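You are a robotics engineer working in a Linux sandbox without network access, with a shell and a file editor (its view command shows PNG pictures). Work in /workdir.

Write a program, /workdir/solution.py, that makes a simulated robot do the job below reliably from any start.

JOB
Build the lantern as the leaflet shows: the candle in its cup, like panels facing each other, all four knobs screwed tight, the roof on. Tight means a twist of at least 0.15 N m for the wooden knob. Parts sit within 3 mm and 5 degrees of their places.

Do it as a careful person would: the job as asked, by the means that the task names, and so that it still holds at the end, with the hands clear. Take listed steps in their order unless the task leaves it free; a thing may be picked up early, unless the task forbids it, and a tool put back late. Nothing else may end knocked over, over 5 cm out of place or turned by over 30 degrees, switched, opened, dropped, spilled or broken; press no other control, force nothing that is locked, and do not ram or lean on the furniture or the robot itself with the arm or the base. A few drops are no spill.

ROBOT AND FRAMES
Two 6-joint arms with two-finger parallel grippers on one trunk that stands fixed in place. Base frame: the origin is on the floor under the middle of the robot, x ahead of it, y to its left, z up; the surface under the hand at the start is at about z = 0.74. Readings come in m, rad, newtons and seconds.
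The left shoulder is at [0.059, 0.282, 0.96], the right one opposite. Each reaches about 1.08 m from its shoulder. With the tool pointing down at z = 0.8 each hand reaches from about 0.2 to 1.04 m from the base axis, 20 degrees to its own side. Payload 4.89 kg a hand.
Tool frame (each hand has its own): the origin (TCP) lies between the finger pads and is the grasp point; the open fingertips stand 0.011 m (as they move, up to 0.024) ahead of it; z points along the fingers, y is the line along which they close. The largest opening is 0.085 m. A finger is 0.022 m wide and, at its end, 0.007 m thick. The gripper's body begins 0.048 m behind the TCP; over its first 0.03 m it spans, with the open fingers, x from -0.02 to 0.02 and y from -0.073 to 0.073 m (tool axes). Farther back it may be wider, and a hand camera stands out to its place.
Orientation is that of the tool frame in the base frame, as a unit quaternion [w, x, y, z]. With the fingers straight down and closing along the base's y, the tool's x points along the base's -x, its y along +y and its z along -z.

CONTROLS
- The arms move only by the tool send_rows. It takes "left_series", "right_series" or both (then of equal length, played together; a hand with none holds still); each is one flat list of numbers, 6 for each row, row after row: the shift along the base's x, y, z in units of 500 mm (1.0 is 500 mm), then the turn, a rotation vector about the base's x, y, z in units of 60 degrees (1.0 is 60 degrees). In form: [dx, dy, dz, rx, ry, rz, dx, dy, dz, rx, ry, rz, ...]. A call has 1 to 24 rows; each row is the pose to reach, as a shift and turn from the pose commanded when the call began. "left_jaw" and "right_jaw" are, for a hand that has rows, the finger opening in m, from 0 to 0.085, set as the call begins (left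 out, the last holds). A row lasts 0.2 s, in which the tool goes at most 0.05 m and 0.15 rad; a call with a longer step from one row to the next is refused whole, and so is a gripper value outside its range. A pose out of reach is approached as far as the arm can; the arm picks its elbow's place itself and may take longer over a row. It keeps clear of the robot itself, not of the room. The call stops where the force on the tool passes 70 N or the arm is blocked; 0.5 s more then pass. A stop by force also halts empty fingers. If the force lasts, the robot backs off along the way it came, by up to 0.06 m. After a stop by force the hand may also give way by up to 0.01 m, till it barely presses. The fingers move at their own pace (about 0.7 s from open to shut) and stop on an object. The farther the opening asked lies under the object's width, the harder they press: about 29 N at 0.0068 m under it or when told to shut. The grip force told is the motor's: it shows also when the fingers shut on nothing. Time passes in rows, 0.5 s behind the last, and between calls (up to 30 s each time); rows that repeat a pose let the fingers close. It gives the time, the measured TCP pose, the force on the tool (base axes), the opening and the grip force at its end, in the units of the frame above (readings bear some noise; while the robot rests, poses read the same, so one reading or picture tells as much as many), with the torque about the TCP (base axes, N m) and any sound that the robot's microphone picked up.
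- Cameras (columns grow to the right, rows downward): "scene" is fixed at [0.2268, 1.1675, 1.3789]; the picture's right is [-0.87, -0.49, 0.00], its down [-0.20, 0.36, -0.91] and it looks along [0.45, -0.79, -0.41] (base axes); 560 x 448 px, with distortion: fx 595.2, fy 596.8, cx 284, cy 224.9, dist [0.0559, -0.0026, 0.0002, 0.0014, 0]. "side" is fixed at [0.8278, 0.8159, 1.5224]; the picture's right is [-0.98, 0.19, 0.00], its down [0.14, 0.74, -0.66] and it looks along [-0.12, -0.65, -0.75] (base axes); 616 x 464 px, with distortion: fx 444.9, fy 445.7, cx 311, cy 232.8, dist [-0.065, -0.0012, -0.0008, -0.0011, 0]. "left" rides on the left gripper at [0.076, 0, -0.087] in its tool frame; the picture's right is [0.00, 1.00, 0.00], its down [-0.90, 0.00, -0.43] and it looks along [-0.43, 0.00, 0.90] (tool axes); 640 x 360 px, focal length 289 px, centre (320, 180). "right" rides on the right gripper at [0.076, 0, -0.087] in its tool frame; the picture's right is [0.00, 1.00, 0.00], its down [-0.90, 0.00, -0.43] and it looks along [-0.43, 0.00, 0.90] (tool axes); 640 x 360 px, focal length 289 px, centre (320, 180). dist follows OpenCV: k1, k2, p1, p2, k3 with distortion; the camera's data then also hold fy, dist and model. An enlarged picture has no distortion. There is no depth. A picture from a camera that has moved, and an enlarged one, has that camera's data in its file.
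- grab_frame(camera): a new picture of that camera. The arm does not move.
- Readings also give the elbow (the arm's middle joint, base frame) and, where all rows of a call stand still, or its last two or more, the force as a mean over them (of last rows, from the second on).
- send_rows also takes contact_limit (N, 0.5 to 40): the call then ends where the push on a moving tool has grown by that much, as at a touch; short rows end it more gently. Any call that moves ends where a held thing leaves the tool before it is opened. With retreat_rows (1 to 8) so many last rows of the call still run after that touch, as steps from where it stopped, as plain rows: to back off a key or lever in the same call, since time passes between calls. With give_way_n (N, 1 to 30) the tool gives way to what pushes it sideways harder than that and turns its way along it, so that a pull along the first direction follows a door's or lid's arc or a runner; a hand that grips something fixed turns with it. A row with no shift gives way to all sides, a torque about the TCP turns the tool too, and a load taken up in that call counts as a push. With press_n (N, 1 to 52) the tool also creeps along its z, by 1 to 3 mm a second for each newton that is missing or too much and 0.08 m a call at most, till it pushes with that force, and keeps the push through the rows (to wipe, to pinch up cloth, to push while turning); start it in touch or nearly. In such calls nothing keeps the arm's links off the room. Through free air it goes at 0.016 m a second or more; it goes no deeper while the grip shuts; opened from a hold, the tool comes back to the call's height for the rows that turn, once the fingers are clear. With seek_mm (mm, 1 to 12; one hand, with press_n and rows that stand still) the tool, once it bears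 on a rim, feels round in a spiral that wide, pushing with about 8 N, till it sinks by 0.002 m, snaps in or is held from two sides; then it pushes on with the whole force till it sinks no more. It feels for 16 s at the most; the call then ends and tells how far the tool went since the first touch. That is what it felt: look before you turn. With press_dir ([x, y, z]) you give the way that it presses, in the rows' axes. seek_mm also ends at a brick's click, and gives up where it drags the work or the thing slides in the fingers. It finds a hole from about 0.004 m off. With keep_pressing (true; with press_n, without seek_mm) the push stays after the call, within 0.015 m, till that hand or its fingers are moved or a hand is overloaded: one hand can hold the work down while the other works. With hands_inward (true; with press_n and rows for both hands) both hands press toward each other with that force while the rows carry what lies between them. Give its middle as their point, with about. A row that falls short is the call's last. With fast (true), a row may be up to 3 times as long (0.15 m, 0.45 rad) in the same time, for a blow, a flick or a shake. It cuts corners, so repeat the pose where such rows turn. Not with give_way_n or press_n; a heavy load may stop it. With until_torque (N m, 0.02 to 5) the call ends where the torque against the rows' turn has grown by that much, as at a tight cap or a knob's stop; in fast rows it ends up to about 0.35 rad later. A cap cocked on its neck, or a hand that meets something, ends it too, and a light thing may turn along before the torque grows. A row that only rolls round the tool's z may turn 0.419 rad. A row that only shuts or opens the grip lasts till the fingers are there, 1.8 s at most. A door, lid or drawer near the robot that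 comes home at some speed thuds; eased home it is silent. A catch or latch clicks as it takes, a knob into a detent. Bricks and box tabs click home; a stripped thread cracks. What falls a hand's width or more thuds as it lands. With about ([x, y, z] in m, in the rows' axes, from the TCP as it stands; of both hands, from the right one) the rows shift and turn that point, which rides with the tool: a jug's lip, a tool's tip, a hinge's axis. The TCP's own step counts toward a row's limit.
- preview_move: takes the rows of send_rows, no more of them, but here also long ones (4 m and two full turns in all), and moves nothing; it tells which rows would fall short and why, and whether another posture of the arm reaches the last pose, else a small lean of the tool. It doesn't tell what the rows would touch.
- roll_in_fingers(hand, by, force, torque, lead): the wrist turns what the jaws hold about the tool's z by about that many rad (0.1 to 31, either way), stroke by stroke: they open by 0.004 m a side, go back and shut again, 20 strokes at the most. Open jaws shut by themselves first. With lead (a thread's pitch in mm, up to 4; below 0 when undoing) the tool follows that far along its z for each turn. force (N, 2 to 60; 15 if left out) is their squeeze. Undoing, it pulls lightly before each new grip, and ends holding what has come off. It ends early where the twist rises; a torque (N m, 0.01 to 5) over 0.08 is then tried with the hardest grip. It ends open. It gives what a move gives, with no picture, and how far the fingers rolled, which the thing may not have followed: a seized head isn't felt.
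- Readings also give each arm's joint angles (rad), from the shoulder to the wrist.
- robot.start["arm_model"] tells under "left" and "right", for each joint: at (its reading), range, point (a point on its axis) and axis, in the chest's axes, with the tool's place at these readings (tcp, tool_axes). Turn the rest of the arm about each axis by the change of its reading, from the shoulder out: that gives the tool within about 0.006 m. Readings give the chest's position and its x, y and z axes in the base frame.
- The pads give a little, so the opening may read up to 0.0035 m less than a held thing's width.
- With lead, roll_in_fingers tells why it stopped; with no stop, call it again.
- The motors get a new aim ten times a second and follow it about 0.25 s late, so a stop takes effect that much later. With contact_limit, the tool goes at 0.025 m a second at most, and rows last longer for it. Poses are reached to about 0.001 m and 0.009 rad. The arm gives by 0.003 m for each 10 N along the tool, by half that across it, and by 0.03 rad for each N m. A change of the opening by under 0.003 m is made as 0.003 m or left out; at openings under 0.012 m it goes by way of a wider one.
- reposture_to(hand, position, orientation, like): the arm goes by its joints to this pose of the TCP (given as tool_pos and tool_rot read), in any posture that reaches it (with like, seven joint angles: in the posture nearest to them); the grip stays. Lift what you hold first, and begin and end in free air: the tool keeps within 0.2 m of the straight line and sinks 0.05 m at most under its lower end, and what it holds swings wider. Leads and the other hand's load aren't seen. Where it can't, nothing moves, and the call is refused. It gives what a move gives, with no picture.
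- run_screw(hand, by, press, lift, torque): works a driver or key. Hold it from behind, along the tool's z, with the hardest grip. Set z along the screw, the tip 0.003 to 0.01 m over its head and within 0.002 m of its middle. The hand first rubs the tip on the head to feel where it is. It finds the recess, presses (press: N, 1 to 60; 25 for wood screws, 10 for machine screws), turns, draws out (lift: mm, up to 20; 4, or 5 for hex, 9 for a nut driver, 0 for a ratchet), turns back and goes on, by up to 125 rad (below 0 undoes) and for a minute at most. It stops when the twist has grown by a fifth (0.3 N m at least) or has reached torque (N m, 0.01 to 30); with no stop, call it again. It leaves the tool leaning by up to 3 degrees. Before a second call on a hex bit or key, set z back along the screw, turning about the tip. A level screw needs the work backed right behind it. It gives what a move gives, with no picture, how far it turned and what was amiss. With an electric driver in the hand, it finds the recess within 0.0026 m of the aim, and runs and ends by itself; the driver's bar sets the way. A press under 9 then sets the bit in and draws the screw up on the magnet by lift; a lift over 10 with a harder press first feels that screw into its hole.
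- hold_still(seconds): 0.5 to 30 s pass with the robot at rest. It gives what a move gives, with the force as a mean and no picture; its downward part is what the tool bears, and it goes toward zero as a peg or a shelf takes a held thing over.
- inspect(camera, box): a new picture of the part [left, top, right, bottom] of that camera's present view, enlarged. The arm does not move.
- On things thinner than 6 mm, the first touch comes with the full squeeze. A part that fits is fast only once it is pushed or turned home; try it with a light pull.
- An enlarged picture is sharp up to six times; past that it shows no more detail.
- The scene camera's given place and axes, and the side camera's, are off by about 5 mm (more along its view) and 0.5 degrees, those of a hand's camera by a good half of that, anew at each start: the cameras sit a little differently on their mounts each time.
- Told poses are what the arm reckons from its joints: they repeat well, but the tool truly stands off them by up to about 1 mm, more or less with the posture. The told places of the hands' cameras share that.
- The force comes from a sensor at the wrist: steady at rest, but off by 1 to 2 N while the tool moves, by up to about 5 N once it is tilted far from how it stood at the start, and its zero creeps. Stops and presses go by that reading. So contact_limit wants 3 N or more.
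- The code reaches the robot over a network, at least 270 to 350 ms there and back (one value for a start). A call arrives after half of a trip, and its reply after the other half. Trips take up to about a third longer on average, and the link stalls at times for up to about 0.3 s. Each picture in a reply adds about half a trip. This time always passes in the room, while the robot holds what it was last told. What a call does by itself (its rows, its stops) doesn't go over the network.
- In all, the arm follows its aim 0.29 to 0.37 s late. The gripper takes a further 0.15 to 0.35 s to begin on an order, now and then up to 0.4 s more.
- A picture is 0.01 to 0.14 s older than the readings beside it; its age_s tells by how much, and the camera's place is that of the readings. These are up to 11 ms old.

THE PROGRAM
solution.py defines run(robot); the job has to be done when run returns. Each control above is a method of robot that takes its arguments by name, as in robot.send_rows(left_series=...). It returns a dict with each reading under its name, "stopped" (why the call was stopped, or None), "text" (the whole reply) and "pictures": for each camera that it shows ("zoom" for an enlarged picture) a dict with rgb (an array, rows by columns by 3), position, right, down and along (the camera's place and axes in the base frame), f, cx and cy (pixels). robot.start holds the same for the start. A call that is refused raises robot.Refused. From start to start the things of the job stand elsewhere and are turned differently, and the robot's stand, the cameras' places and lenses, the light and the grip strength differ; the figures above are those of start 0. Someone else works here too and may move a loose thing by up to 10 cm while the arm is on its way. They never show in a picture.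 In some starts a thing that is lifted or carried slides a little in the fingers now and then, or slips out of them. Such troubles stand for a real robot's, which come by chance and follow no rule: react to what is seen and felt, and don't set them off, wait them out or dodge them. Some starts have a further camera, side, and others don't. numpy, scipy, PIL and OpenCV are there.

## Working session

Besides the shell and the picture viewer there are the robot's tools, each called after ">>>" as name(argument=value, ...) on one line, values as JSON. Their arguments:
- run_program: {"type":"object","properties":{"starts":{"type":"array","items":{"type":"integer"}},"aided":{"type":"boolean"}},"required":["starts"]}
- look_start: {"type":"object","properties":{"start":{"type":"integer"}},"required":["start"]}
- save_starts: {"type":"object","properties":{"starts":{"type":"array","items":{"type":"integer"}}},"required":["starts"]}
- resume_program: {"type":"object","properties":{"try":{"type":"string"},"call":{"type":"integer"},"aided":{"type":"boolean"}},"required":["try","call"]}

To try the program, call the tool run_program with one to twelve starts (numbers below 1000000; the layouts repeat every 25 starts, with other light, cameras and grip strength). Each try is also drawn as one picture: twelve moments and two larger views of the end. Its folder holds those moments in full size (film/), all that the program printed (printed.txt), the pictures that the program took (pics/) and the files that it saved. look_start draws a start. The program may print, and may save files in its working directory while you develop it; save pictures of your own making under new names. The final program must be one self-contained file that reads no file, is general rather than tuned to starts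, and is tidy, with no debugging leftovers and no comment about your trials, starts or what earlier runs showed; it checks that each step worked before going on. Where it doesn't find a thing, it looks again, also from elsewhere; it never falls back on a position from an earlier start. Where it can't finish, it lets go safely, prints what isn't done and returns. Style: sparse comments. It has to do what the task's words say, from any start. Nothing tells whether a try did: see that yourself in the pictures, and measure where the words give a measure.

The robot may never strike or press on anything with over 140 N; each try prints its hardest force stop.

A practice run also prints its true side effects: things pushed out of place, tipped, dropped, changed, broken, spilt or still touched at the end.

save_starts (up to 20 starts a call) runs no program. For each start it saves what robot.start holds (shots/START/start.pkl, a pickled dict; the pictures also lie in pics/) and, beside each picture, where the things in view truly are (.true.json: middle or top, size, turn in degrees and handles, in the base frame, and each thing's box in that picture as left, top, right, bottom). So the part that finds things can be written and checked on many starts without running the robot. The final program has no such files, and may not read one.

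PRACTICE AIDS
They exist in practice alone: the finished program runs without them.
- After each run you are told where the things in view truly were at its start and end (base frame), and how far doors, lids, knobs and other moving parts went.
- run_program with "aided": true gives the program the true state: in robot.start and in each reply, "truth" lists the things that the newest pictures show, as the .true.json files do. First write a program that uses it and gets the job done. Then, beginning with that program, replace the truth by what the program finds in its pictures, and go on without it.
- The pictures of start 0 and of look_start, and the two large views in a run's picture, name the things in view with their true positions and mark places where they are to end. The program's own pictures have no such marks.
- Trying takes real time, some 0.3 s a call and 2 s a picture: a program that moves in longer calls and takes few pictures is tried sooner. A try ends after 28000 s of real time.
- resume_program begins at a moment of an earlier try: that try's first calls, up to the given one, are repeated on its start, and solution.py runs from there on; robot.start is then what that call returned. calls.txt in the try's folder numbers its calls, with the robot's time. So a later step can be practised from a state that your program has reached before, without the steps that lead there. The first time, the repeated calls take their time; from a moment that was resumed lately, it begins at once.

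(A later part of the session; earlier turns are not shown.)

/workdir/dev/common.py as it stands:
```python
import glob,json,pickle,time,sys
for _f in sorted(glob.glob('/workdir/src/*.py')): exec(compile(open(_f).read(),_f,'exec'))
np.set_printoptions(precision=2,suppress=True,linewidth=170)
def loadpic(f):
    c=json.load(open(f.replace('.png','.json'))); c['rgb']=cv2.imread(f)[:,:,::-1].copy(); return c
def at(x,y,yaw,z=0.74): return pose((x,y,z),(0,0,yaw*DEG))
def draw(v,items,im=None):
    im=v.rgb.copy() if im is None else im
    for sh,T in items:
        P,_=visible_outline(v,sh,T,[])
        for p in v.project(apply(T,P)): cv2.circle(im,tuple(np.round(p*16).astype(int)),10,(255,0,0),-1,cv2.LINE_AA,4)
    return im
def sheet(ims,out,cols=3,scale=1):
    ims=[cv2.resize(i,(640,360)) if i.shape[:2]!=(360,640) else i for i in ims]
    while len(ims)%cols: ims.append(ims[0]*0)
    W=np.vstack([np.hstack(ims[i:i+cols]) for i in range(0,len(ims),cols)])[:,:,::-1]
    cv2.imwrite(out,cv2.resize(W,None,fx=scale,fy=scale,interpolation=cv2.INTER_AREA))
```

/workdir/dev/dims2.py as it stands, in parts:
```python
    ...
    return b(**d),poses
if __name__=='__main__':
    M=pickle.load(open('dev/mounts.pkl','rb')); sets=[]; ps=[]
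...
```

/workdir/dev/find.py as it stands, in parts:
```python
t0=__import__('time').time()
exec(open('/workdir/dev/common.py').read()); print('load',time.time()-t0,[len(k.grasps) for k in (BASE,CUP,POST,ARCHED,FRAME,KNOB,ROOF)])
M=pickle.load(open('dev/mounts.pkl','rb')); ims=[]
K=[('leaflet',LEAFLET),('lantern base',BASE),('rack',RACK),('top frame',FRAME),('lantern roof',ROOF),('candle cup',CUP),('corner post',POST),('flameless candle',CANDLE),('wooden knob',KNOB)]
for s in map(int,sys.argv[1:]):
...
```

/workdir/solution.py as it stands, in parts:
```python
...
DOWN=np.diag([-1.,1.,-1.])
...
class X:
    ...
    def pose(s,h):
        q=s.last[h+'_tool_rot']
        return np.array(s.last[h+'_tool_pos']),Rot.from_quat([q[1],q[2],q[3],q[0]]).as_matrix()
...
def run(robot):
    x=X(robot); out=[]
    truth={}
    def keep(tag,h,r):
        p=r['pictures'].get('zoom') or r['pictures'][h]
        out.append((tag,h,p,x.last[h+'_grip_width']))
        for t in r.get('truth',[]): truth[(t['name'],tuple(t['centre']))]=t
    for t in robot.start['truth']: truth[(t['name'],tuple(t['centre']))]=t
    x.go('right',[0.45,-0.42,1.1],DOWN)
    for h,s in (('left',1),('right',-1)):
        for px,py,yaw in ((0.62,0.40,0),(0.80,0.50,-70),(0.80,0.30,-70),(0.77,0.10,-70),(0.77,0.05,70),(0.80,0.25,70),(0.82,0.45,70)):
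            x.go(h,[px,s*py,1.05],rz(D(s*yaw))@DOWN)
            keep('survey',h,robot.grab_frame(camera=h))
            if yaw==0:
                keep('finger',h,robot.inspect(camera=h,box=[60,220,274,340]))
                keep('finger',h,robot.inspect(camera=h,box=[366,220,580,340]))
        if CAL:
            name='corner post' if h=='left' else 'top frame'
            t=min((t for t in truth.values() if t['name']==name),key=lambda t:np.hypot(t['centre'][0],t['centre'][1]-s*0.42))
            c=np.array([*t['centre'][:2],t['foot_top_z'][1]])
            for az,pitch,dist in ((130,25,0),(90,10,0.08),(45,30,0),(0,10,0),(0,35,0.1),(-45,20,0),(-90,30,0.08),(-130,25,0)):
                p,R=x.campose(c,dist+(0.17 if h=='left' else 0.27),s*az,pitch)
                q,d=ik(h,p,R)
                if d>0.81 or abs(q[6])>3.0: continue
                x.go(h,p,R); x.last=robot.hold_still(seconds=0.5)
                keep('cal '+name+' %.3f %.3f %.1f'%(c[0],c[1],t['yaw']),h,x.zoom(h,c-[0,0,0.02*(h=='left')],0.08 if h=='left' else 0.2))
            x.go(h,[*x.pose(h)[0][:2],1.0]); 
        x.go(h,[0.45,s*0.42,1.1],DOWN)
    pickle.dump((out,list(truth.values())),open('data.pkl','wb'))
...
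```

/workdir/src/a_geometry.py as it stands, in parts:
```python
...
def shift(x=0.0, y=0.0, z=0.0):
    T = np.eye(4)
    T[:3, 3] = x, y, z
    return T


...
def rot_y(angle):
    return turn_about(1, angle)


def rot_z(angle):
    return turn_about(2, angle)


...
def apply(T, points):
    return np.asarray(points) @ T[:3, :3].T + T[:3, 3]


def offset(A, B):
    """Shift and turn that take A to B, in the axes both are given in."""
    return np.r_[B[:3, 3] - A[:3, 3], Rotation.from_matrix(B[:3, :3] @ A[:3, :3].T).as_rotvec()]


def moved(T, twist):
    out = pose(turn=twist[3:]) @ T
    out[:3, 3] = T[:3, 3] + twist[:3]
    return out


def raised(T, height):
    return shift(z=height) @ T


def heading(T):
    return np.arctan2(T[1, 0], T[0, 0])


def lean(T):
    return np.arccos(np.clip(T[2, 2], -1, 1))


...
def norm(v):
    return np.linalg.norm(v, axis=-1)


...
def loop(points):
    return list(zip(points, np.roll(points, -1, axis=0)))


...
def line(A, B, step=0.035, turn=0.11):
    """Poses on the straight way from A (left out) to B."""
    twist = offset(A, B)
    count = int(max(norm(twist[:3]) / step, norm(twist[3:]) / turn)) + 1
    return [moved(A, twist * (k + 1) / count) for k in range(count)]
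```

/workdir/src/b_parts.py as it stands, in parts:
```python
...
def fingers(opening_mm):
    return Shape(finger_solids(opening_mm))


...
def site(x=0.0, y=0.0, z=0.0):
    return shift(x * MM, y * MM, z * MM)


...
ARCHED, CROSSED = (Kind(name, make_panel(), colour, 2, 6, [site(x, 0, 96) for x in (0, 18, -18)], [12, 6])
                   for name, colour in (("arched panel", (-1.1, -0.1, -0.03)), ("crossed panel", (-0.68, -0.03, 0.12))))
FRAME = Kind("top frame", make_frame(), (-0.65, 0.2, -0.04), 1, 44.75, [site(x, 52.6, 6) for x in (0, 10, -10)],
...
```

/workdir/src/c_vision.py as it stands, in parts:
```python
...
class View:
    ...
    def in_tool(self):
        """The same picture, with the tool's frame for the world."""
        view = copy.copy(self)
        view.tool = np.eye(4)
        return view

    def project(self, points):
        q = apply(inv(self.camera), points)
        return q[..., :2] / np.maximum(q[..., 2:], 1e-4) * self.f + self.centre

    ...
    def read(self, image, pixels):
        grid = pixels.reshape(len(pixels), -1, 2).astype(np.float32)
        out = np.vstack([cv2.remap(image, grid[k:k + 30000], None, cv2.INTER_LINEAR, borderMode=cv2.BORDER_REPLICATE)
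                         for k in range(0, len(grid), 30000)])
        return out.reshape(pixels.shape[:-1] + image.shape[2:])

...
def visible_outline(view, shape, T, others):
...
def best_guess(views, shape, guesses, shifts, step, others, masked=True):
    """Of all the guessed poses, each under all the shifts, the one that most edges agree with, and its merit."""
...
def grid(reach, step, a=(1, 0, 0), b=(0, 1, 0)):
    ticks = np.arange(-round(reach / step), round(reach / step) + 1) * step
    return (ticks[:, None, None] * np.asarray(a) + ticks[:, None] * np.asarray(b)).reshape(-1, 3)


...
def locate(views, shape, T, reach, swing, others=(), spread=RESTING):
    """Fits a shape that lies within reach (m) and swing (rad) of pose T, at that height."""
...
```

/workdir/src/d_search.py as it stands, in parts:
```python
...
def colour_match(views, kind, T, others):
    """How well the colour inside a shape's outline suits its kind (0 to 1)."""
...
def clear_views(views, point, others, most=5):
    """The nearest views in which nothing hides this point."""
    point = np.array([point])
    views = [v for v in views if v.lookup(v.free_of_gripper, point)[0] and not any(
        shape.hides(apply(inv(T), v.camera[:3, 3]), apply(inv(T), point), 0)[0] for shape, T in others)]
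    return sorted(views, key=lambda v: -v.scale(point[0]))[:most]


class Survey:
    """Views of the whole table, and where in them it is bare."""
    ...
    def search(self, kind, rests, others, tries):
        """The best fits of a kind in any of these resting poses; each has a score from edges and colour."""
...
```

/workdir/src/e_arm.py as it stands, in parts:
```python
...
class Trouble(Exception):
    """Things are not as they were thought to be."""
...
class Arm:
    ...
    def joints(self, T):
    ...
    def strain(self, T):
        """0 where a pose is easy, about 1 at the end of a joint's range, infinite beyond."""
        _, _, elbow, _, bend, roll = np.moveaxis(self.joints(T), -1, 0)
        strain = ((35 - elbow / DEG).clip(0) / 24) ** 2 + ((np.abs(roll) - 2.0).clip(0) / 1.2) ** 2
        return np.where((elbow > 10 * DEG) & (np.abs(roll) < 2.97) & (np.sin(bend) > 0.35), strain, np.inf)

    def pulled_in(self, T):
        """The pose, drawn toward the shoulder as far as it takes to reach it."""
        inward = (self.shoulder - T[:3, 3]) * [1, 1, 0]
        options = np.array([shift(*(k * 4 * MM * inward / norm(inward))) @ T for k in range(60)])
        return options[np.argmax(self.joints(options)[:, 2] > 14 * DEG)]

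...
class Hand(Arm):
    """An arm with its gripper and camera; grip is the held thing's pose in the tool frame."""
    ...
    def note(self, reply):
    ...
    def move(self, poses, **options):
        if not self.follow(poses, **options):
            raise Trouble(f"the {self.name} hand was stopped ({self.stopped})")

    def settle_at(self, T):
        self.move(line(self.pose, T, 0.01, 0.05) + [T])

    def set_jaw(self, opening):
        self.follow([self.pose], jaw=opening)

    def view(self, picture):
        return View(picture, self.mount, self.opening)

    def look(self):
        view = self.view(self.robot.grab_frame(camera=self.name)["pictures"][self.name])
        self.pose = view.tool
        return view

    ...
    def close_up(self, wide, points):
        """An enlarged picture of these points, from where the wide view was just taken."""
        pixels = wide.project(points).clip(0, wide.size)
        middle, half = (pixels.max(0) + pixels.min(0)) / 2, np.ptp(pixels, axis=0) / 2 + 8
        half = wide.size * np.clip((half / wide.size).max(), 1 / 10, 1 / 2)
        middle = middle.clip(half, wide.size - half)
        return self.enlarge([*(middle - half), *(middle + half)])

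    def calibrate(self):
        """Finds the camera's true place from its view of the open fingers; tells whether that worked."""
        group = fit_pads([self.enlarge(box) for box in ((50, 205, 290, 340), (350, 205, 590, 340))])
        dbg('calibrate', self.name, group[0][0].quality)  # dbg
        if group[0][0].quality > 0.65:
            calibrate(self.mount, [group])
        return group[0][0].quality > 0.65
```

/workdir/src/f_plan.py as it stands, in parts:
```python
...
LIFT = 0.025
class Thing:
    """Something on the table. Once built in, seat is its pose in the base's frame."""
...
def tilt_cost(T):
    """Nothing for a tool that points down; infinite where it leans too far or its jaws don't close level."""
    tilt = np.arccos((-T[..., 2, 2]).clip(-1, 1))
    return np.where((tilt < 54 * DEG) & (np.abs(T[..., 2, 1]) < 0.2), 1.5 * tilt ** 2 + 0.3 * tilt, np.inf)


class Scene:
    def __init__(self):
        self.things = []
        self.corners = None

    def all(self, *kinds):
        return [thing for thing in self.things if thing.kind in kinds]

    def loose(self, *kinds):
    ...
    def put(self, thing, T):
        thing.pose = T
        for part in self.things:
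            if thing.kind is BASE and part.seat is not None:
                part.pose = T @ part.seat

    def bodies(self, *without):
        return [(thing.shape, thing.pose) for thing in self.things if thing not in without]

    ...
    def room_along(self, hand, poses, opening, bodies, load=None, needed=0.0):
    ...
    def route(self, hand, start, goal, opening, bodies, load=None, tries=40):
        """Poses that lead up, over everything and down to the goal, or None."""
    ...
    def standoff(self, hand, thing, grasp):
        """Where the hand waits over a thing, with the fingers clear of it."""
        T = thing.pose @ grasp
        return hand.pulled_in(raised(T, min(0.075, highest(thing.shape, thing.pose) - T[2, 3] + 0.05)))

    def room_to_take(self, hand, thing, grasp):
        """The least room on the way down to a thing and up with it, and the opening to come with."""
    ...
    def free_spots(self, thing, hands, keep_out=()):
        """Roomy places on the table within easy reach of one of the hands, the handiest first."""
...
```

```bash
cd /workdir && cat >> src/f_plan.py <<'E'

    def stretch(self, hands, states):
        """How hard it is to build on a base at these states (x, y, heading)."""
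        angles = states[:, 2:] + np.arange(0.5, 4) * np.pi / 2
        rods = states[:, None, :2] + norm(RODS[0]) * MM * np.dstack([np.cos(angles), np.sin(angles)])
        rack = self.all(RACK)[0].pose[:3, 3]
        near, far = (norm(rods - hand.shoulder[:2]).max(1) for hand in sorted(hands, key=lambda h: norm(h.shoulder - rack)))
        overhang = self.corners[0][0] + 0.02 - rods[..., 0].min(1)
        return sum((excess.clip(0) / 0.015) ** 2 for excess in (near - 0.86, far - 0.875, overhang))

    def plan_base(self, hands):
        """A low way for the base to where both hands can work: hand, grasp, its poses and the things in the way."""
        base = self.base
        things = [t for t in self.things if t.seat is None and t.kind not in (BASE, ARCHED, CROSSED)]
        rims = [np.vstack([rim_points(apply(t.pose, s.vertices)) for s in t.shape.solids]) for t in things]
        points, firsts = np.vstack(rims), np.cumsum([0] + [len(rim) for rim in rims[:-1]])
        fixed = np.array([t.kind in (RACK, LEAFLET) for t in things])

        def rooms(states):
            x, y = np.moveaxis(points - states[..., None, :2], -1, 0)
            c, s = np.cos(states[..., 2:]), np.sin(states[..., 2:])
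            return np.minimum.reduceat(np.maximum(np.abs(c * x + s * y), np.abs(c * y - s * x)), firsts, -1) - 0.08

        here = np.r_[base.pose[:2, 3], heading(base.pose)]
        needed = np.minimum(np.where(fixed, 0.008, 0.013), rooms(here) - MM)
        goals = box(np.arange(0.62, 0.82, 0.01), np.arange(-0.15, 0.15, 0.01), here[2] + np.arange(-54, 55, 9) * DEG)
        goals = goals[self.stretch(hands, goals) < 6]
        room = rooms(goals)
        costs = (self.stretch(hands, goals) + 0.5 * (1 - room / 0.035).clip(0, 1).sum(1) + 99 * (room[:, fixed] < 0.012).any(1)
                 + 2 * norm(goals[:, :2] - here[:2]) + 0.3 * np.abs(goals[:, 2] - here[2]))
        detours = box(*[(0, -0.03, 0.03, -0.07, 0.07)] * 2, (0, -0.3, 0.3))
        ways = []
        for k in np.argsort(costs + (room < needed).sum(1))[:150:2]:
            vias = np.vstack([here + detours, goals[k] + detours])
            states = np.concatenate([np.linspace(here, vias, 12), np.linspace(vias, goals[k], 12)[1:]])
            hit = (rooms(states) < needed).any(0)
            total = (costs[k] + hit @ np.where(fixed, 99, 1) + 99 * (vias[:, 0] < self.corners[0][0] + 0.06)
                     + norm(np.diff(states, axis=0) * [3, 3, 0.3]).sum(0))
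            ways += [(total[v], states[:, v], hit[v]) for v in np.argsort(total)[:3] if total[v] < 99]
        for _, states, hit in sorted(ways, key=lambda way: way[0]):
            poses = np.array([shift(x, y, base.pose[2, 3]) @ rot_z(a) for x, y, a in states])
            blockers = [thing for thing, in_way in zip(things, hit) if in_way]
            carrier = self.base_carrier(hands, poses, self.bodies(base, *blockers))
            if carrier:
                return *carrier, poses, blockers
        return None

    def base_carrier(self, hands, poses, bodies):
        options = []
        for hand in hands:
            tools = poses[:, None] @ BASE.grasps
            costs = (hand.strain(tools) + 3 * tilt_cost(tools)).max(0)
            costs[np.abs(np.diff(hand.joints(tools)[..., 5], axis=0)).max(0) > 1] = np.inf
            options += [(cost, hand, grasp) for cost, grasp in zip(costs, BASE.grasps) if cost < 3]
        for _, hand, grasp in sorted(options, key=lambda option: option[0]):
            if (self.room_to_take(hand, self.base, grasp)[0] > 3 * MM
                    and self.room_along(hand, list(poses[::2] @ grasp), BASE.width, bodies) > 8 * MM):
                return hand, grasp
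        return None
E
python3 - <<'E'
s=open('/workdir/src/f_plan.py').read()
s=s.replace('''class Scene:''','''def rim_points(vertices):
    """Points round the shadow of a convex body on the table."""
    corners = vertices[ConvexHull(vertices[:, :2]).vertices, :2]
    corners = corners[::1 + len(corners) // 13]
    return np.vstack([np.linspace(a, b, 1 + int(norm(b - a) / 0.01), endpoint=False) for a, b in loop(corners)])


class Scene:''')
open('/workdir/src/f_plan.py','w').write(s)
E
cat > src/g_job.py <<'E'


# ---------------------------------------------------------------- the job

PARKING = np.array([0.45, 0.42, 1.1])
LOOKOUTS = ((0.62, 0.40, 0), (0.80, 0.50, -70), (0.80, 0.30, -70), (0.77, 0.10, -70),
            (0.77, 0.05, 70), (0.80, 0.25, 70), (0.82, 0.45, 70))
IN_FINGERS = np.array([0.008, 0.002, 0.002, 0.02, 0.08, 0.02])
IN_PLACE = np.array([0.001, 0.001, 0.0006, 0.002, 0.002, 0.01])
TIGHT = 0.22

POST_FOOT = BOARD - 4
FRAME_FOOT = POST_FOOT + POST_LENGTH
FRAME_TOP = FRAME_FOOT + FRAME_HEIGHT
SIDES = [rot_z(k * np.pi / 2) @ site(0, RODS[0, 1], BOARD) for k in range(4)]
# For each kind: its seats in the base's frame, and how far above a seat (mm) it first meets a rim.
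SEATS = {CUP: ([site(z=BOARD - 3)], [3]),
         CANDLE: ([site(z=BOARD)], [15]),
         POST: ([site(x, y, POST_FOOT) for x, y in RODS], [ROD_TOP - POST_FOOT, 4]),
         ARCHED: (SIDES, [FRAME_FOOT - BOARD]),
         CROSSED: (SIDES, [FRAME_FOOT - BOARD]),
         FRAME: ([site(z=FRAME_FOOT)], [ROD_TOP - FRAME_FOOT]),
         KNOB: ([site(x, y, FRAME_TOP) for x, y in RODS], [ROD_TOP - FRAME_TOP]),
         ROOF: ([site(z=FRAME_TOP - 5)], [5])}


class Builder:
    def __init__(self, robot):
        self.robot = robot
        self.hands = [Hand(robot, name) for name in HANDS]
        self.calibrated = set()
        self.scene = Scene()

    # ------------------------------------------------ getting about

    def park(self, hand):
        goal = shift(*PARKING * hand.mirror) @ DOWN
        if norm(goal[:3, 3] - hand.pose[:3, 3]) > 0.02:
            self.drive(hand, goal)

    def drive(self, hand, goal, jaw=None):
        load = (hand.held.shape, hand.grip) if hand.held else None
        opening = hand.opening if jaw is None else max(jaw, hand.opening)
        poses = self.scene.route(hand, hand.pose, goal, opening, self.scene.bodies(hand.held), load)
        if not poses:
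            raise Trouble(f"the {hand.name} hand finds no clear way")
        hand.move(poses, jaw=jaw)

    def travel(self, hand, goal, jaw=None):
        for other in self.hands:
            if other is not hand:
                self.park(other)
        self.drive(hand, goal, jaw)

    # ------------------------------------------------ looking

    def look_round(self, sway):
        views = []
        for hand in self.hands:
            for x, y, turn in LOOKOUTS:
                self.travel(hand, shift(x - 0.02 * sway, y * hand.side, 1.05)
                            @ rot_z((turn - 25 * sway * np.sign(turn - 1)) * hand.side * DEG) @ DOWN, WIDE_OPEN)
                views.append(hand.look())
                if hand not in self.calibrated and hand.calibrate():
                    self.calibrated.add(hand)
        return views

    def survey(self):
        """Finds the base and everything that is not built in yet."""
        views = []
        for sway in range(3):
            views += self.look_round(sway)
            dbg_save('survey', views)  # dbg
            missing = self.take_stock(Survey(views))
            if not missing:
                return
            print("Not found yet:", ", ".join(missing))

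    def take_stock(self, survey):
        scene = self.scene
        scene.corners = survey.corners if scene.corners is None else scene.corners
        built = scene.built(*SEATS)
        scene.things = scene.all(LEAFLET, RACK)
        missing = []
        for kind in (LEAFLET, BASE, RACK, ARCHED, CROSSED, FRAME, ROOF, CUP, POST, CANDLE, KNOB):
            wanted = kind.count - len(scene.all(kind))
            if wanted and kind is RACK:
                racks = [fit.pose for fit in survey.search(kind, kind.rests, scene.bodies(), 8)]
                if racks:
                    scene.things.append(Thing(kind, max(racks, key=lambda T: sum(
                        score for score, _ in self.panels_in(survey, T)))))
            elif wanted and kind in (ARCHED, CROSSED):
                for rack in scene.all(RACK):
                    scene.things += [panel for score, panel in self.panels_in(survey, rack.pose)
                                     if score > 0.25 and panel.kind is kind][:wanted]
            elif wanted:
                for fit in survey.search(kind, kind.rests, scene.bodies(), 3 + 2 * wanted):
                    dbg('  found', kind.name, fit.pose, round(fit.score, 2))  # dbg
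                    if (fit.score > 0.24 and len(scene.all(kind)) < kind.count
                            and all(gap(kind.shape, fit.pose, *body) > -4 * MM for body in scene.bodies())):
                        scene.things.append(Thing(kind, fit.pose))
            if kind is BASE:
                scene.things += built
                for base in scene.all(BASE):
                    scene.put(base, base.pose)
            if len(scene.all(kind)) < kind.count:
                missing.append(kind.name)
        return missing

    def panels_in(self, survey, rack):
        """For each slot of a rack, the panel that suits it best and its score."""
        found = []
        for slot in SLOTS:
            others = [body for body in self.scene.bodies() if body[0] is not ARCHED.shape and body[0] is not RACK.shape]
            others += [(RACK.shape, rack)] + [(ARCHED.shape, rack @ other) for other in SLOTS if other is not slot]
            views = clear_views(survey.views, (rack @ slot @ site(z=PANEL_HEIGHT))[:3, 3], others)
            if views:
                fit = locate(views, ARCHED.shape, rack @ slot, 3 * MM, 0, others)
                match, kind = max(((colour_match(views, kind, fit.pose, others), kind) for kind in (ARCHED, CROSSED)),
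                                  key=lambda pair: pair[0])
                dbg('  slot', kind.name, fit.pose, round(fit.quality, 2), round(match, 2))  # dbg
                found.append((fit.quality * np.sqrt(match), Thing(kind, fit.pose)))
        return found

    def measure(self, views, thing, reach=6 * MM, swing=4 * DEG):
        """Finds a thing anew near where it was; tells how far it was off."""
        others = self.scene.bodies(thing, *(hand.held for hand in self.hands))
        others += [(hand.held.shape, hand.pose @ hand.grip) for hand in self.hands if hand.held]
        fit = locate(views, thing.shape, thing.pose, reach, swing * (thing.shape.period > 0), others)
        match = colour_match(views, thing.kind, fit.pose, others)
        change = offset(thing.pose, fit.pose)
        dbg('  measure', thing.kind.name, fit.pose, change, 'q %.2f c %.2f n %d' % (fit.quality, match, fit.count))  # dbg
        dbg_draw('measure', views, [(thing.shape, fit.pose)], others)  # dbg
        if fit.quality < 0.3 or fit.count < 25:
            raise Trouble(f"the {thing.kind.name} is not where it was")
        self.scene.put(thing, fit.pose)
        return norm(change[:3]) + norm(change[3:]) * max(0.04, thing.shape.radius)

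    def measure_grip(self, hand, view):
        """Finds how the held thing sits in the fingers."""
        thing, views = hand.held, [view.in_tool()]
        fit = Fit(views, thing.shape, hand.grip, IN_FINGERS, reach=1.5 * MM)
        swung = [rot_y(angle * DEG) @ hand.grip for angle in range(-20, 21, 2)]
        slid = best_guess(views, thing.shape, swung, grid(14 * MM, MM, (1, 0, 0), (0, 0, 1)), MM, [])[0]
        slid = Fit(views, thing.shape, slid, IN_FINGERS, reach=1.5 * MM)
        if slid.quality > 1.15 * fit.quality:
            fit = slid
        dbg('  grip', thing.kind.name, offset(hand.grip, fit.pose), 'q %.2f %.2f n %d' % (fit.quality, slid.quality, fit.count))  # dbg
        dbg_draw('grip', views, [(thing.shape, fit.pose)], [])  # dbg
        if fit.quality > 0.25:
            hand.grip = fit.pose

    # ------------------------------------------------ taking and setting down

    def close_in(self, hand, thing, grasp, opening):
        """Goes over a thing and looks at it; tells whether it lies as was thought."""
        self.travel(hand, self.scene.standoff(hand, thing, grasp), opening)
        swing = thing.shape.period / 2 if thing.kind is KNOB else 4 * DEG
        return self.measure([hand.look()], thing, swing=swing) < 4 * MM

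    def take(self, hand, thing, grasp, lift=LIFT):
        goal = thing.pose @ grasp
        hand.move(line(hand.pose, goal, 0.01), contact_limit=6)
        hand.set_jaw(0)
        dbg('  width', hand.opening)  # dbg
        if abs(hand.opening - thing.kind.width + MM) > 3.5 * MM:
            raise Trouble(f"the fingers did not get the {thing.kind.name}")
        hand.held, hand.grip = thing, inv(hand.pose) @ thing.pose
        centred = inv(grasp)
        hand.grip = moved(hand.grip, offset(hand.grip, centred) * [0, 1, 0, 1, 0, 1])
        hand.move(line(hand.pose, raised(hand.pose, lift), 0.008))

    def release(self, hand, rise):
        thing = hand.held
        self.scene.put(thing, hand.pose @ hand.grip)
        hand.held = None
        hand.set_jaw(thing.kind.width + 0.009)
        hand.move(line(hand.pose, hand.pulled_in(raised(hand.pose, rise)), 0.02))

    def feel_down(self, hand, goal, step=MM):
        """Lowers gently toward goal; tells how far short of it something bears the load."""
        before = hand.force[2]
        hand.follow(line(hand.pose, goal, step), contact_limit=5)
        push = hand.force[2] - before
        short = hand.pose[2, 3] - goal[2, 3] + max(push, 0) * 0.0001
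        dbg('  feel', round(push, 1), round(short / MM, 2))  # dbg
        return short if hand.stopped or push > 3 else 0.0

    def set_down(self, hand, target):
        """Puts the held thing on the table."""
        self.travel(hand, hand.pulled_in(raised(target @ inv(hand.grip), 0.03)))
        self.measure_grip(hand, hand.look())
        goal = target @ inv(hand.grip)
        hand.move(line(hand.pose, raised(goal, 4 * MM), 0.01), contact_limit=6)
        self.feel_down(hand, raised(goal, -3 * MM))
        self.release(hand, 0.05)
        self.scene.put(hand.held or self.last, target)

    def carry(self, thing, planner):
        """Picks a thing up by the planner's choice, planning anew if a close look shows it lying otherwise."""
        for _ in range(4):
            plan = planner()
            if not plan:
                raise Trouble(f"no way is clear to move the {thing.kind.name}")
            dbg('plan', thing.kind.name, plan.hand.name, thing.pose @ plan.grasp, '->', plan.target @ plan.grasp, round(plan.cost, 2))  # dbg
            if self.close_in(plan.hand, thing, plan.grasp, plan.opening):
                self.take(plan.hand, thing, plan.grasp)
                self.last = thing
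                return plan
        raise Trouble(f"the {thing.kind.name} is not seen clearly")

    def plan_aside(self, thing, keep_out=(), then=None):
        """A transfer to a free place on the table, from which the next transfer can be planned."""
        scene, start = self.scene, thing.pose
        for spot in scene.free_spots(thing, self.hands, keep_out):
            targets = [shift(*spot) @ rot_z(heading(start) + turn * DEG) for turn in range(0, 360, 15)]
            plan = scene.plan(self.hands, thing, targets, 0.03, patience=100)
            if plan and then:
                thing.pose = plan.target
                plan = then() and plan
                thing.pose = start
            if plan:
                return plan
        return None

    # ------------------------------------------------ the base

    def position_base(self):
        """Draws the base to where both hands can work on it, clearing its way first."""
        scene = self.scene
        for _ in range(12):
            base = scene.base
            stretch = scene.stretch(self.hands, np.array([[*base.pose[:2, 3], heading(base.pose)]]))[0]
            if stretch < 1:
                return
            way = scene.plan_base(self.hands)
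            if not way:
                return
            hand, grasp, poses, blockers = way
            dbg('base', round(stretch, 2), hand.name, base.pose @ grasp, poses[0], poses[11], poses[-1], [b.kind.name for b in blockers])  # dbg
            if scene.stretch(self.hands, np.array([[*poses[-1, :2, 3], heading(poses[-1])]]))[0] > stretch - 0.8:
                return
            if blockers:
                keep_out = [(base.shape, T) for T in poses[::2]]
                plan = self.carry(blockers[0], lambda: self.plan_aside(blockers[0], keep_out))
                self.set_down(plan.hand, plan.target)
            elif self.close_in(hand, base, grasp, 0.022):
                self.take(hand, base, grasp, 0.014)
                hand.move([raised(T @ grasp, 0.014) for T in poses[1:]])
                hand.move(line(hand.pose, raised(poses[-1] @ grasp, 0.0005), 0.002))
                self.release(hand, 0.07)
                scene.put(base, poses[-1])
                self.measure([hand.look()], base, 0.03, 20 * DEG)

    # ------------------------------------------------ building in

    def open_seats(self, kind):
        seats = SEATS[kind][0]
        rivals = self.scene.built(*((ARCHED, CROSSED) if seats is SIDES else (kind,)))
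        seats = [S for S in seats if all(norm(S[:2, 3] - other.seat[:2, 3]) > 0.02 for other in rivals)]
        if seats is not None and kind in (ARCHED, CROSSED):
            for twin in self.scene.built(kind):
                seats = [S for S in seats if norm(S[:2, 3] + twin.seat[:2, 3]) < 0.02]
        return [S @ turn for S in seats for turn in kind.turns]

    def hover(self, kind):
        return (SEATS[kind][1][0] + 24) * MM

    def plan_building(self, thing):
        targets = [self.scene.base.pose @ seat for seat in self.open_seats(thing.kind)]
        return self.scene.plan(self.hands, thing, targets, self.hover(thing.kind), upright=thing.kind is KNOB)

    def build_in(self, kind):
        """Takes one more part of this kind to its seat, by way of the table where one move won't do."""
        scene = self.scene
        loose = sorted(scene.loose(kind), key=lambda t: min(norm(t.pose[:2, 3] - h.shoulder[:2]) for h in self.hands))
        if not loose:
            raise Trouble(f"no {kind.name} is found")
        thing = loose[0]
        plan = self.carry(thing, lambda: self.plan_building(thing)
                          or self.plan_aside(thing, then=lambda: self.plan_building(thing)))
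        if plan.target[2, 3] < TABLE + 0.01:
            self.set_down(plan.hand, plan.target)
        else:
            self.insert(plan.hand, inv(scene.base.pose) @ plan.target)

    def aim(self, hand, seat):
        """Looks at the held part and its seat together; gives the tool's pose for the part to sit there."""
        scene, thing = self.scene, hand.held
        hand.settle_at(hand.pose)
        wide = hand.look()
        rim = raised(scene.base.pose @ seat, SEATS[thing.kind][1][0] * MM)
        foot = thing.shape.vertices * [1, 1, 0]
        near = hand.close_up(wide, np.vstack([apply(rim, foot), apply(hand.pose @ hand.grip, thing.shape.vertices)]))
        self.measure_grip(hand, near)
        self.measure([wide], scene.base, 5 * MM, 2 * DEG)
        held = [(thing.shape, hand.pose @ hand.grip)]
        fit = Fit([near], BASE.shape, scene.base.pose, IN_PLACE, scene.bodies(thing, scene.base) + held, MM)
        dbg('  near', offset(scene.base.pose, fit.pose), 'q %.2f n %d' % (fit.quality, fit.count))  # dbg
        dbg_draw('near', [near], [(BASE.shape, fit.pose)], scene.bodies(thing, scene.base) + held)  # dbg
        if fit.quality > 0.3:
            scene.put(scene.base, fit.pose)
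        target = scene.base.pose @ seat
        return target @ inv(hand.grip)

    def insert(self, hand, seat):
        scene, thing = self.scene, hand.held
        kind, hover = thing.kind, self.hover(thing.kind)
        self.travel(hand, raised(scene.base.pose @ seat @ inv(hand.grip), hover))
        goal = self.aim(hand, seat)
        for rim in np.array(SEATS[kind][1]) * MM:
            above = raised(goal, rim + 3 * MM)
            hand.move(line(hand.pose, above, 0.01) + [above], contact_limit=8)
            hand.settle_at(above)
            short = self.feel_down(hand, raised(goal, max(rim - 5 * MM, -2 * MM)))
            if kind is KNOB:
                return self.screw(hand, seat)
            if short > 2 * MM and hand.pose[2, 3] > goal[2, 3] + 1.5 * MM:
                raise Trouble(f"the {kind.name} does not go in")
        if hand.pose[2, 3] > goal[2, 3] + 2 * MM:
            hand.move(line(hand.pose, raised(goal, 2 * MM), 0.01), contact_limit=8)
            self.feel_down(hand, raised(goal, -2 * MM))
        self.release(hand, 0.05)
        thing.seat = seat
        scene.put(scene.base, scene.base.pose)

    def screw(self, hand, seat):
        thing, hand.held = hand.held, None
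        for _ in range(3):
            reply = self.robot.roll_in_fingers(hand=hand.name, by=31, force=15, torque=TIGHT, lead=1.0)
            hand.note(reply)
            dbg(hand, 'roll', reply['text'][:400], reply['text'][-400:])  # dbg
        thing.seat = seat
        self.scene.put(self.scene.base, self.scene.base.pose)
        hand.move(line(hand.pose, raised(hand.pose, 0.05), 0.02), jaw=0.036)

    def build(self):
        self.survey()
        self.position_base()
        for kind in SEATS:
            while len(self.scene.built(kind)) < kind.count:
                self.build_in(kind)
        for hand in self.hands:
            self.park(hand)


def run(robot):
    dbg_run(Builder(robot))  # dbg
E
cat > dev/debug.py <<'E'


# ---- development only
import os, pickle, time, traceback
_D = {'n': 0, 'robot': None, 'draw': True}
def _fmt(a):
    if isinstance(a, Hand):
        return f"{a.name[0].upper()} {_fmt(a.pose)} w{a.opening*1000:.1f} F{a.force.round(1).tolist()} T{a.torque.round(2).tolist()}" + (f" STOP[{a.stopped}]" if a.stopped else "")
    if isinstance(a, np.ndarray) and a.shape == (4, 4):
        tilt = lean(a) / DEG
        return "(%.1f %.1f %.1f|%.1f t%.1f)" % (*a[:3, 3] * 1000, heading(a) / DEG, min(tilt, 180 - tilt) if tilt > 125 else tilt)
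    if isinstance(a, np.ndarray) and a.shape == (6,):
        return "<%.2f %.2f %.2f|%.2f %.2f %.2f>" % (*a[:3] * 1000, *a[3:] / DEG)
    return str(a)
def dbg(*a):
    print(f"#{_D['n']}", *map(_fmt, a))
def dbg_save(name, views):
    pass
def dbg_draw(name, views, items, others):
    if not _D['draw']: return
    v = views[0]; im = v.rgb.copy()
    for sh, T in items:
        P, _ = visible_outline(v, sh, T, others)
        for p in v.project(apply(T, P)): cv2.circle(im, tuple(np.round(p * 16).astype(int)), 10, (255, 0, 0), -1, cv2.LINE_AA, 4)
    cv2.imwrite(f"d{_D['n']:04d}_{name}.jpg", im[:, :, ::-1])
class _Spy:
    def __init__(s, r): s.r = r; s.start = r.start; s.Refused = r.Refused; s.b = None
    def __getattr__(s, k):
        def call(**kw):
            _D['n'] += 1
            r = getattr(s.r, k)(**kw)
            extra = [l for l in r['text'].split('\n') if not l.startswith(('left', 'right', 'chest', 'clock'))]
            if extra and k not in ('grab_frame', 'inspect'): dbg('TEXT', extra)
            return r
        return call
def dbg_state(b):
    st = dict(things=[(t.kind.name, t.pose, t.seat) for t in b.scene.things], corners=b.scene.corners, mounts=[h.mount for h in b.hands], n=_D['n'])
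    pickle.dump(st, open(f"state{_D['n']:04d}.pkl", 'wb'))
def dbg_restore(b, st):
    kinds = {k.name: k for k in (LEAFLET, RACK, BASE, *SEATS)}
    for name, T, seat in st['things']:
        b.scene.things.append(Thing(kinds[name], np.array(T))); b.scene.things[-1].seat = None if seat is None else np.array(seat)
    b.scene.corners = np.array(st['corners']); _D['n'] = st['n']
    for h, m in zip(b.hands, st['mounts']): h.mount[:] = m; b.calibrated.add(h)
    first = b.survey
    def skip(): b.survey = first
    b.survey = skip
def dbg_run(b):
    b.robot = _Spy(b.robot)
    for h in b.hands: h.robot = b.robot
    if RESUME: dbg_restore(b, RESUME)
    inner = b.build_in
    def build_in(kind):
        dbg_state(b); dbg('=====', kind.name, 'cpu %.0f' % time.process_time()); inner(kind)
    b.build_in = build_in
    try:
        b.build()
    except Exception:
        traceback.print_exc(file=__import__('sys').stdout)
E
cat > build.py <<'E'
"""build.py [final | state.pkl]"""
import glob,sys,pickle,re,numpy as np
src=''.join(open(f).read() for f in sorted(glob.glob('/workdir/src/*.py')))
arg=sys.argv[1] if len(sys.argv)>1 else ''
if arg=='final':
    src=''.join(l for l in src.splitlines(True) if not l.rstrip().endswith('# dbg'))
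else:
    def plain(o):
        if isinstance(o,np.ndarray): return o.tolist()
        if isinstance(o,(list,tuple)): return [plain(x) for x in o]
        if isinstance(o,dict): return {k:plain(v) for k,v in o.items()}
        return o
    src+=open('/workdir/dev/debug.py').read()+'RESUME = %r\n'%(plain(pickle.load(open(arg,'rb'))) if arg else None)
open('/workdir/solution.py','w').write(src)
E
cat > dev/mock.py <<'E'
"""kinematic mock: plans the whole job on the saved layouts"""
exec(open('/workdir/dev/common.py').read()); exec(open('/workdir/dev/debug.py').read()); _D['draw']=False
NAMES={'lantern base':BASE,'top frame':FRAME,'lantern roof':ROOF,'candle cup':CUP,'corner post':POST,'flameless candle':CANDLE,'wooden knob':KNOB,'arched panel':ARCHED,'crossed panel':CROSSED}
class Robot:
    Refused=KeyError
    def __init__(s,st): s.start=st
def follow(self,poses,jaw=None,**o):
    for T in poses:
        d=offset(self.pose,T); assert norm(d[:3])<0.05 and norm(d[3:])<0.15,d
        assert self.joints(T)[2]>2*DEG,('reach',_fmt(T))
        self.pose=T; _D['rows']=_D.get('rows',0)+1
    if jaw is not None: self.opening=max(jaw,_D['w'] if jaw==0 else 0)
    return True
Hand.follow=follow; Hand.look=lambda s:None
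Builder.measure=lambda s,v,t,*a,**k:(_D.update(w=t.kind.width),0)[1]
Builder.measure_grip=lambda *a:None
Builder.aim=lambda s,h,seat:s.scene.base.pose@seat@inv(h.grip)
Builder.survey=lambda s:None
def screw(s,h,seat):
    t,h.held=h.held,None; t.seat=seat; s.scene.put(s.scene.base,s.scene.base.pose); h.move(line(h.pose,raised(h.pose,0.03)))
Builder.screw=screw
def layout(s):
    th={}
    for f in sorted(glob.glob(f'/workdir/shots/{s}/pics/*.true.json')):
        for t in json.load(open(f))['things']: th[(t['name'],tuple(t['centre']))]=t
    b=Builder(Robot(pickle.load(open(f'/workdir/shots/{s}/start.pkl','rb'))))
    for t in th.values(): b.scene.things.append(Thing(NAMES[t['name']],at(*t['centre'][:2],t['yaw'],t['foot_top_z'][0])))
    P=np.array([t.pose[:3,3] for t in b.scene.all(ARCHED,CROSSED)]); x,y=P[:,0].min()+0.063,P[0,1]
    b.scene.things+=[Thing(RACK,at(x,y,0)),Thing(LEAFLET,at(x+0.31,y-0.2,0))]
    b.scene.corners=np.array([x-0.228,y-0.815]),np.array([x+0.47,y+0.385])
    return b
if __name__=='__main__':
    verbose='-v' in sys.argv
    for s in [int(a) for a in sys.argv[1:] if a!='-v']:
        b=layout(s); KNOB.count=len(b.scene.all(KNOB)); log=[]; _D['rows']=0
        def dbg(*a):
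            if a[0] in ('plan','base'):
                log.append(a)
                if verbose: print(*map(_fmt,a),round(time.time()-t0))
        t0=time.time(); res='ok'
        try: b.build()
        except (Trouble,AssertionError) as e:
            res='FAIL '+str(e)
            if verbose: traceback.print_exc()
        pl=[a for a in log if a[0]=='plan']; bs=[a for a in log if a[0]=='base']; B=b.scene.base.pose
        print(s,res,'cpu',round(time.time()-t0),'rows',_D['rows'],'base',_fmt(B),'str %.1f'%b.scene.stretch(b.hands,np.array([[*B[:2,3],heading(B)]]))[0],'blk',bs[0][-1] if bs else '-','staged',[a[1] for a in pl if a[5][2,3]<0.865 and a[1] not in('cup','candle','post') or a[5][2,3]<0.775],'maxcost',max([a[-1] for a in pl]+[0]),flush=True)
E
sed -i 's/^for _f in sorted/def dbg(*a): pass\ndbg_draw=dbg_save=dbg\nfor _f in sorted/' dev/common.py
time python3 dev/mock.py 0 -v
```

```text
base 197.77 left (826.7 82.9 874.5|128.0 t0.0) (887.0 130.0 740.0|-97.0 t0.0) (857.0 60.0 740.0|-79.8 t0.0) (720.0 30.0 740.0|-70.0 t0.0) [] 3
plan cup right (637.0 151.0 766.0|-131.0 t0.0) -> (720.0 30.0 787.0|-160.0 t0.0) 0.01 3
plan candle left (747.0 188.0 791.2|158.0 t0.0) -> (720.0 30.0 815.2|155.0 t0.0) 0.01 3
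plan post left (761.0 482.0 844.1|168.0 t0.0) -> (752.3 99.3 864.1|-160.0 t0.0) 0.03 4
plan post left (785.0 545.0 844.1|-81.0 t0.0) -> (650.7 62.3 864.1|-160.0 t0.0) 0.04 4
plan post left (858.0 547.0 844.1|-116.0 t0.0) -> (687.7 -39.3 864.1|110.0 t0.0) 0.03 4
plan post left (976.7 347.2 844.0|170.0 t7.5) -> (788.1 -2.8 864.0|-160.0 t7.5) 0.23 4
plan arched panel left (762.0 315.0 854.5|-90.0 t0.0) -> (701.5 80.8 872.5|-160.0 t0.0) 0.04 4
plan arched panel left (846.0 315.0 854.5|-90.0 t0.0) -> (738.5 -20.8 872.5|-160.0 t0.0) 0.05 4
plan crossed panel left (804.0 315.0 854.5|-90.0 t0.0) -> (669.2 11.5 872.5|110.0 t0.0) 0.05 4
plan crossed panel left (888.0 315.0 854.5|90.0 t0.0) -> (770.8 48.5 872.5|110.0 t0.0) 0.05 5
plan top frame right (982.7 -179.6 765.6|-180.0 t15.0) -> (723.7 -24.6 895.6|-160.0 t15.0) 1.1 5
plan knob right (802.0 -310.0 767.5|-175.0 t0.0) -> (789.3 -2.3 909.5|-160.0 t0.0) 0.0 5
plan knob right (888.0 -293.0 767.5|171.0 t0.0) -> (687.7 -39.3 909.5|-160.0 t0.0) 0.0 5
plan knob right (965.0 -256.5 767.4|-167.0 t7.5) -> (838.0 -254.9 767.4|178.0 t7.5) 0.14 5
plan knob right (840.0 -255.0 767.5|178.0 t0.0) -> (650.7 62.3 909.5|-160.0 t0.0) 0.0 5
plan roof right (797.0 -120.0 804.4|-123.0 t0.0) -> (720.0 30.0 941.4|-160.0 t0.0) 0.03 6
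0 ok cpu 6 rows 1285 base (720.0 30.0 740.0|-70.0 t0.0) str 0.0 blk [] staged ['knob'] maxcost 1.1
real	0m6.418s
user	0m6.598s
sys	0m0.329s
```

```bash
cd /workdir && (OMP_NUM_THREADS=1 python3 dev/mock.py $(seq 0 12) > /tmp/a.txt & OMP_NUM_THREADS=1 python3 dev/mock.py $(seq 13 24) > /tmp/b.txt; wait); cat /tmp/a.txt /tmp/b.txt; python3 build.py
```

```text
0 ok cpu 6 rows 1285 base (720.0 30.0 740.0|-70.0 t0.0) str 0.0 blk [] staged ['knob'] maxcost 1.1
1 ok cpu 9 rows 1325 base (740.0 -20.0 740.0|-125.0 t0.0) str 0.3 blk ['cup'] staged ['cup', 'knob'] maxcost 3.55
2 ok cpu 6 rows 1253 base (680.0 80.0 740.0|177.0 t0.0) str 0.0 blk [] staged [] maxcost 0.43
3 ok cpu 5 rows 1209 base (740.0 10.0 740.0|142.0 t0.0) str 0.0 blk [] staged [] maxcost 0.99
4 ok cpu 9 rows 1390 base (690.0 80.0 740.0|-72.0 t0.0) str 0.0 blk ['top frame'] staged ['top frame', 'knob'] maxcost 0.4
5 ok cpu 8 rows 1329 base (710.0 -20.0 740.0|1.0 t0.0) str 0.0 blk ['cup'] staged ['cup'] maxcost 0.73
6 FAIL no way is clear to move the roof cpu 5 rows 1112 base (700.0 -40.0 740.0|-19.0 t0.0) str 0.0 blk [] staged [] maxcost 0.15
7 FAIL no way is clear to move the roof cpu 9 rows 1235 base (690.0 -50.0 740.0|-15.0 t0.0) str 0.0 blk ['cup'] staged ['cup', 'knob'] maxcost 0.25
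8 ok cpu 6 rows 1256 base (700.0 -60.0 740.0|147.0 t0.0) str 0.0 blk [] staged ['knob'] maxcost 1.14
9 ok cpu 6 rows 1289 base (740.0 10.0 740.0|-131.0 t0.0) str 0.0 blk [] staged ['knob'] maxcost 2.4
10 ok cpu 3 rows 1223 base (697.0 -32.0 740.0|178.0 t0.0) str 0.0 blk - staged ['knob'] maxcost 0.18
11 ok cpu 6 rows 1275 base (730.0 20.0 740.0|-85.0 t0.0) str 0.0 blk [] staged ['knob'] maxcost 1.01
12 ok cpu 10 rows 1356 base (730.0 0.0 740.0|-101.0 t0.0) str 0.0 blk ['knob'] staged ['knob', 'cup'] maxcost 0.82
13 ok cpu 2 rows 1146 base (688.0 37.0 740.0|168.0 t0.0) str 0.0 blk - staged [] maxcost 0.37
14 ok cpu 7 rows 1319 base (730.0 0.0 740.0|80.0 t0.0) str 0.0 blk [] staged ['cup'] maxcost 2.12
15 ok cpu 9 rows 1282 base (700.0 50.0 740.0|175.0 t0.0) str 0.0 blk ['cup'] staged ['cup'] maxcost 0.09
16 ok cpu 13 rows 1312 base (740.0 30.0 740.0|-149.0 t0.0) str 0.0 blk ['candle', 'knob'] staged ['knob'] maxcost 0.39
17 ok cpu 5 rows 1276 base (730.0 10.0 740.0|111.0 t0.0) str 0.0 blk [] staged [] maxcost 0.37
18 ok cpu 12 rows 1368 base (710.0 60.0 740.0|92.0 t0.0) str 1.1 blk ['knob'] staged ['knob', 'knob'] maxcost 0.7
19 ok cpu 6 rows 1292 base (700.0 50.0 740.0|-103.0 t0.0) str 0.0 blk [] staged ['knob'] maxcost 2.02
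20 ok cpu 5 rows 1245 base (700.0 60.0 740.0|179.0 t0.0) str 0.0 blk [] staged [] maxcost 0.73
21 ok cpu 6 rows 1272 base (740.0 0.0 740.0|65.0 t0.0) str 0.0 blk [] staged ['knob'] maxcost 0.2
22 ok cpu 6 rows 1276 base (720.0 -10.0 740.0|-179.0 t0.0) str 0.1 blk [] staged ['cup'] maxcost 1.84
23 ok cpu 9 rows 1319 base (730.0 10.0 740.0|-178.0 t0.0) str 0.0 blk ['cup'] staged ['cup'] maxcost 1.39
24 ok cpu 10 rows 1319 base (690.0 -50.0 740.0|-103.0 t0.0) str 0.0 blk ['candle'] staged ['knob'] maxcost 3.1
```

>>> run_program(starts=[0])

```text
start 0: the program ran to its end; ended at 331 s after 129 calls; force stops 0; side effects: none; picture: runs/007_start0/film.png
truly, at the start (base frame, m): lantern base middle [0.887, 0.13, 0.815], turned -97.0 degrees; candle cup middle [0.637, 0.151, 0.749], turned 94.0 degrees; flameless candle middle [0.747, 0.188, 0.778], turned -22.0 degrees; corner post middle [0.761, 0.482, 0.795], turned -102.0 degrees; corner post middle [0.785, 0.545, 0.795], turned -81.0 degrees; corner post middle [0.978, 0.347, 0.795], turned -100.0 degrees; corner post middle [0.858, 0.547, 0.795], turned -116.0 degrees; arched panel middle [0.762, 0.315, 0.799], turned -90.0 degrees; crossed panel middle [0.804, 0.315, 0.799], turned -90.0 degrees; arched panel middle [0.846, 0.315, 0.799], turned -90.0 degrees; crossed panel middle [0.888, 0.315, 0.799], turned -90.0 degrees; top frame middle [0.998, -0.127, 0.746], turned 180.0 degrees; lantern roof middle [0.797, -0.12, 0.771], turned 57.0 degrees; wooden knob middle [0.967, -0.256, 0.753], turned -32.0 degrees; wooden knob middle [0.888, -0.293, 0.753], turned 81.0 degrees; wooden knob middle [0.802, -0.31, 0.753], turned 140.0 degrees
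truly, at the end (base frame, m): lantern base middle [0.728, 0.064, 0.815], turned -45.0 degrees; candle cup middle [0.728, 0.063, 0.771], turned 123.0 degrees; flameless candle middle [0.722, 0.197, 0.778], turned -62.0 degrees; corner post middle [0.761, 0.482, 0.795], turned -102.0 degrees; corner post middle [0.785, 0.545, 0.795], turned -81.0 degrees; corner post middle [0.978, 0.347, 0.795], turned -100.0 degrees; corner post middle [0.858, 0.547, 0.795], turned -116.0 degrees; arched panel middle [0.762, 0.315, 0.799], turned -90.0 degrees; crossed panel middle [0.804, 0.315, 0.799], turned -90.0 degrees; arched panel middle [0.846, 0.315, 0.799], turned -90.0 degrees; crossed panel middle [0.888, 0.315, 0.799], turned -90.0 degrees; top frame middle [0.998, -0.127, 0.746], turned 180.0 degrees; lantern roof middle [0.797, -0.12, 0.771], turned 57.0 degrees; wooden knob middle [0.967, -0.256, 0.753], turned -32.0 degrees; wooden knob middle [0.888, -0.293, 0.753], turned 81.0 degrees; wooden knob middle [0.802, -0.31, 0.753], turned 140.0 degrees
3 -0.05 0.05|-0.01 -0.02 -0.01> q 0.73 n 61
#121 R (726.7 64.5 795.9|-150.5 t0.2) w52.0 F[0.1, 0.2, 0.1] T[-0.03, 0.03, 0.01] rows 4 {'contact_limit': 8} (727.2 63.4 796.8|-150.4 t0.3)
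#122 R (727.2 63.6 797.0|-150.5 t0.6) w52.0 F[0.1, -0.3, -0.7] T[0.03, 0.0, 0.01] rows 2 {} (727.2 63.4 796.8|-150.4 t0.3)
#123 R (727.4 63.3 789.7|-150.5 t0.2) w52.0 F[-0.5, 2.0, 2.3] T[0.09, 0.07, 0.02] rows 9 {'contact_limit': 5} (727.2 63.4 788.8|-150.4 t0.3)
#123   feel 3.0 1.15
#124 R (727.7 63.2 788.2|-150.5 t0.7) w60.9 F[-0.2, -0.5, 0.2] T[0.06, -0.02, 0.01] rows 1 {'right_jaw': 0.061000000000000006} (727.4 63.3 789.7|-150.5 t0.2)
#125 R (727.6 63.0 838.2|-150.5 t0.7) w60.9 F[-0.2, 0.0, -0.3] T[-0.01, -0.02, 0.0] rows 3 {} (727.7 63.2 838.2|-150.5 t0.7)
#125 ===== candle cpu 91
#125 plan candle left (746.8 188.4 792.4|-147.1 t0.0) -> (726.8 63.3 818.4|164.7 t0.1) 0.22
#126 R (472.4 -411.7 1105.0|-178.2 t0.3) w60.9 F[0.6, -0.2, 0.4] T[0.03, 0.09, 0.0] rows 22 {} (472.5 -411.4 1104.9|-178.5 t0.0)
#127 R (450.0 -419.6 1100.3|-179.9 t0.0) w60.9 F[-0.2, 0.3, 0.0] T[-0.05, -0.02, 0.0] rows 2 {} (450.0 -420.0 1100.0|180.0 t0.0)
#128 L (746.6 188.5 867.5|-147.3 t0.1) w58.8 F[-0.8, -0.3, -0.7] T[0.03, -0.14, 0.0] rows 16 {'left_jaw': 0.058} (746.8 188.4 867.2|-147.1 t0.0)
#129   measure candle (752.5 194.5 741.2|-12.1 t0.0) <5.72 6.10 0.03|-0.00 -0.00 0.00> q 0.17 c 0.85 n 90
Traceback (most recent call last):
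  File "solution.py", line 1547, in dbg_run
    b.build()
    ~~~~~~~^^
  File "solution.py", line 1484, in build
    self.build_in(kind)
    ~~~~~~~~~~~~~^^^^^^
  File "solution.py", line 1544, in build_in
    dbg_state(b); dbg('=====', kind.name, 'cpu %.0f' % time.process_time()); inner(kind)
                                                                             ~~~~~^^^^^^
  File "solution.py", line 1422, in build_in
    plan = self.carry(thing, lambda: self.plan_building(thing)
  File "solution.py", line 1348, in carry
    if self.close_in(plan.hand, thing, plan.grasp, plan.opening):
       ~~~~~~~~~~~~~^^^^^^^^^^^^^^^^^^^^^^^^^^^^^^^^^^^^^^^^^^^^
  File "solution.py", line 1301, in close_in
    return self.measure([hand.look()], thing, swing=swing) < 4 * MM
           ~~~~~~~~~~~~^^^^^^^^^^^^^^^^^^^^^^^^^^^^^^^^^^^
  File "solution.py", line 1277, in measure
    raise Trouble(f"the {thing.kind.name} is not where it was")
<run_path>.Trouble: the candle is not where it was
```

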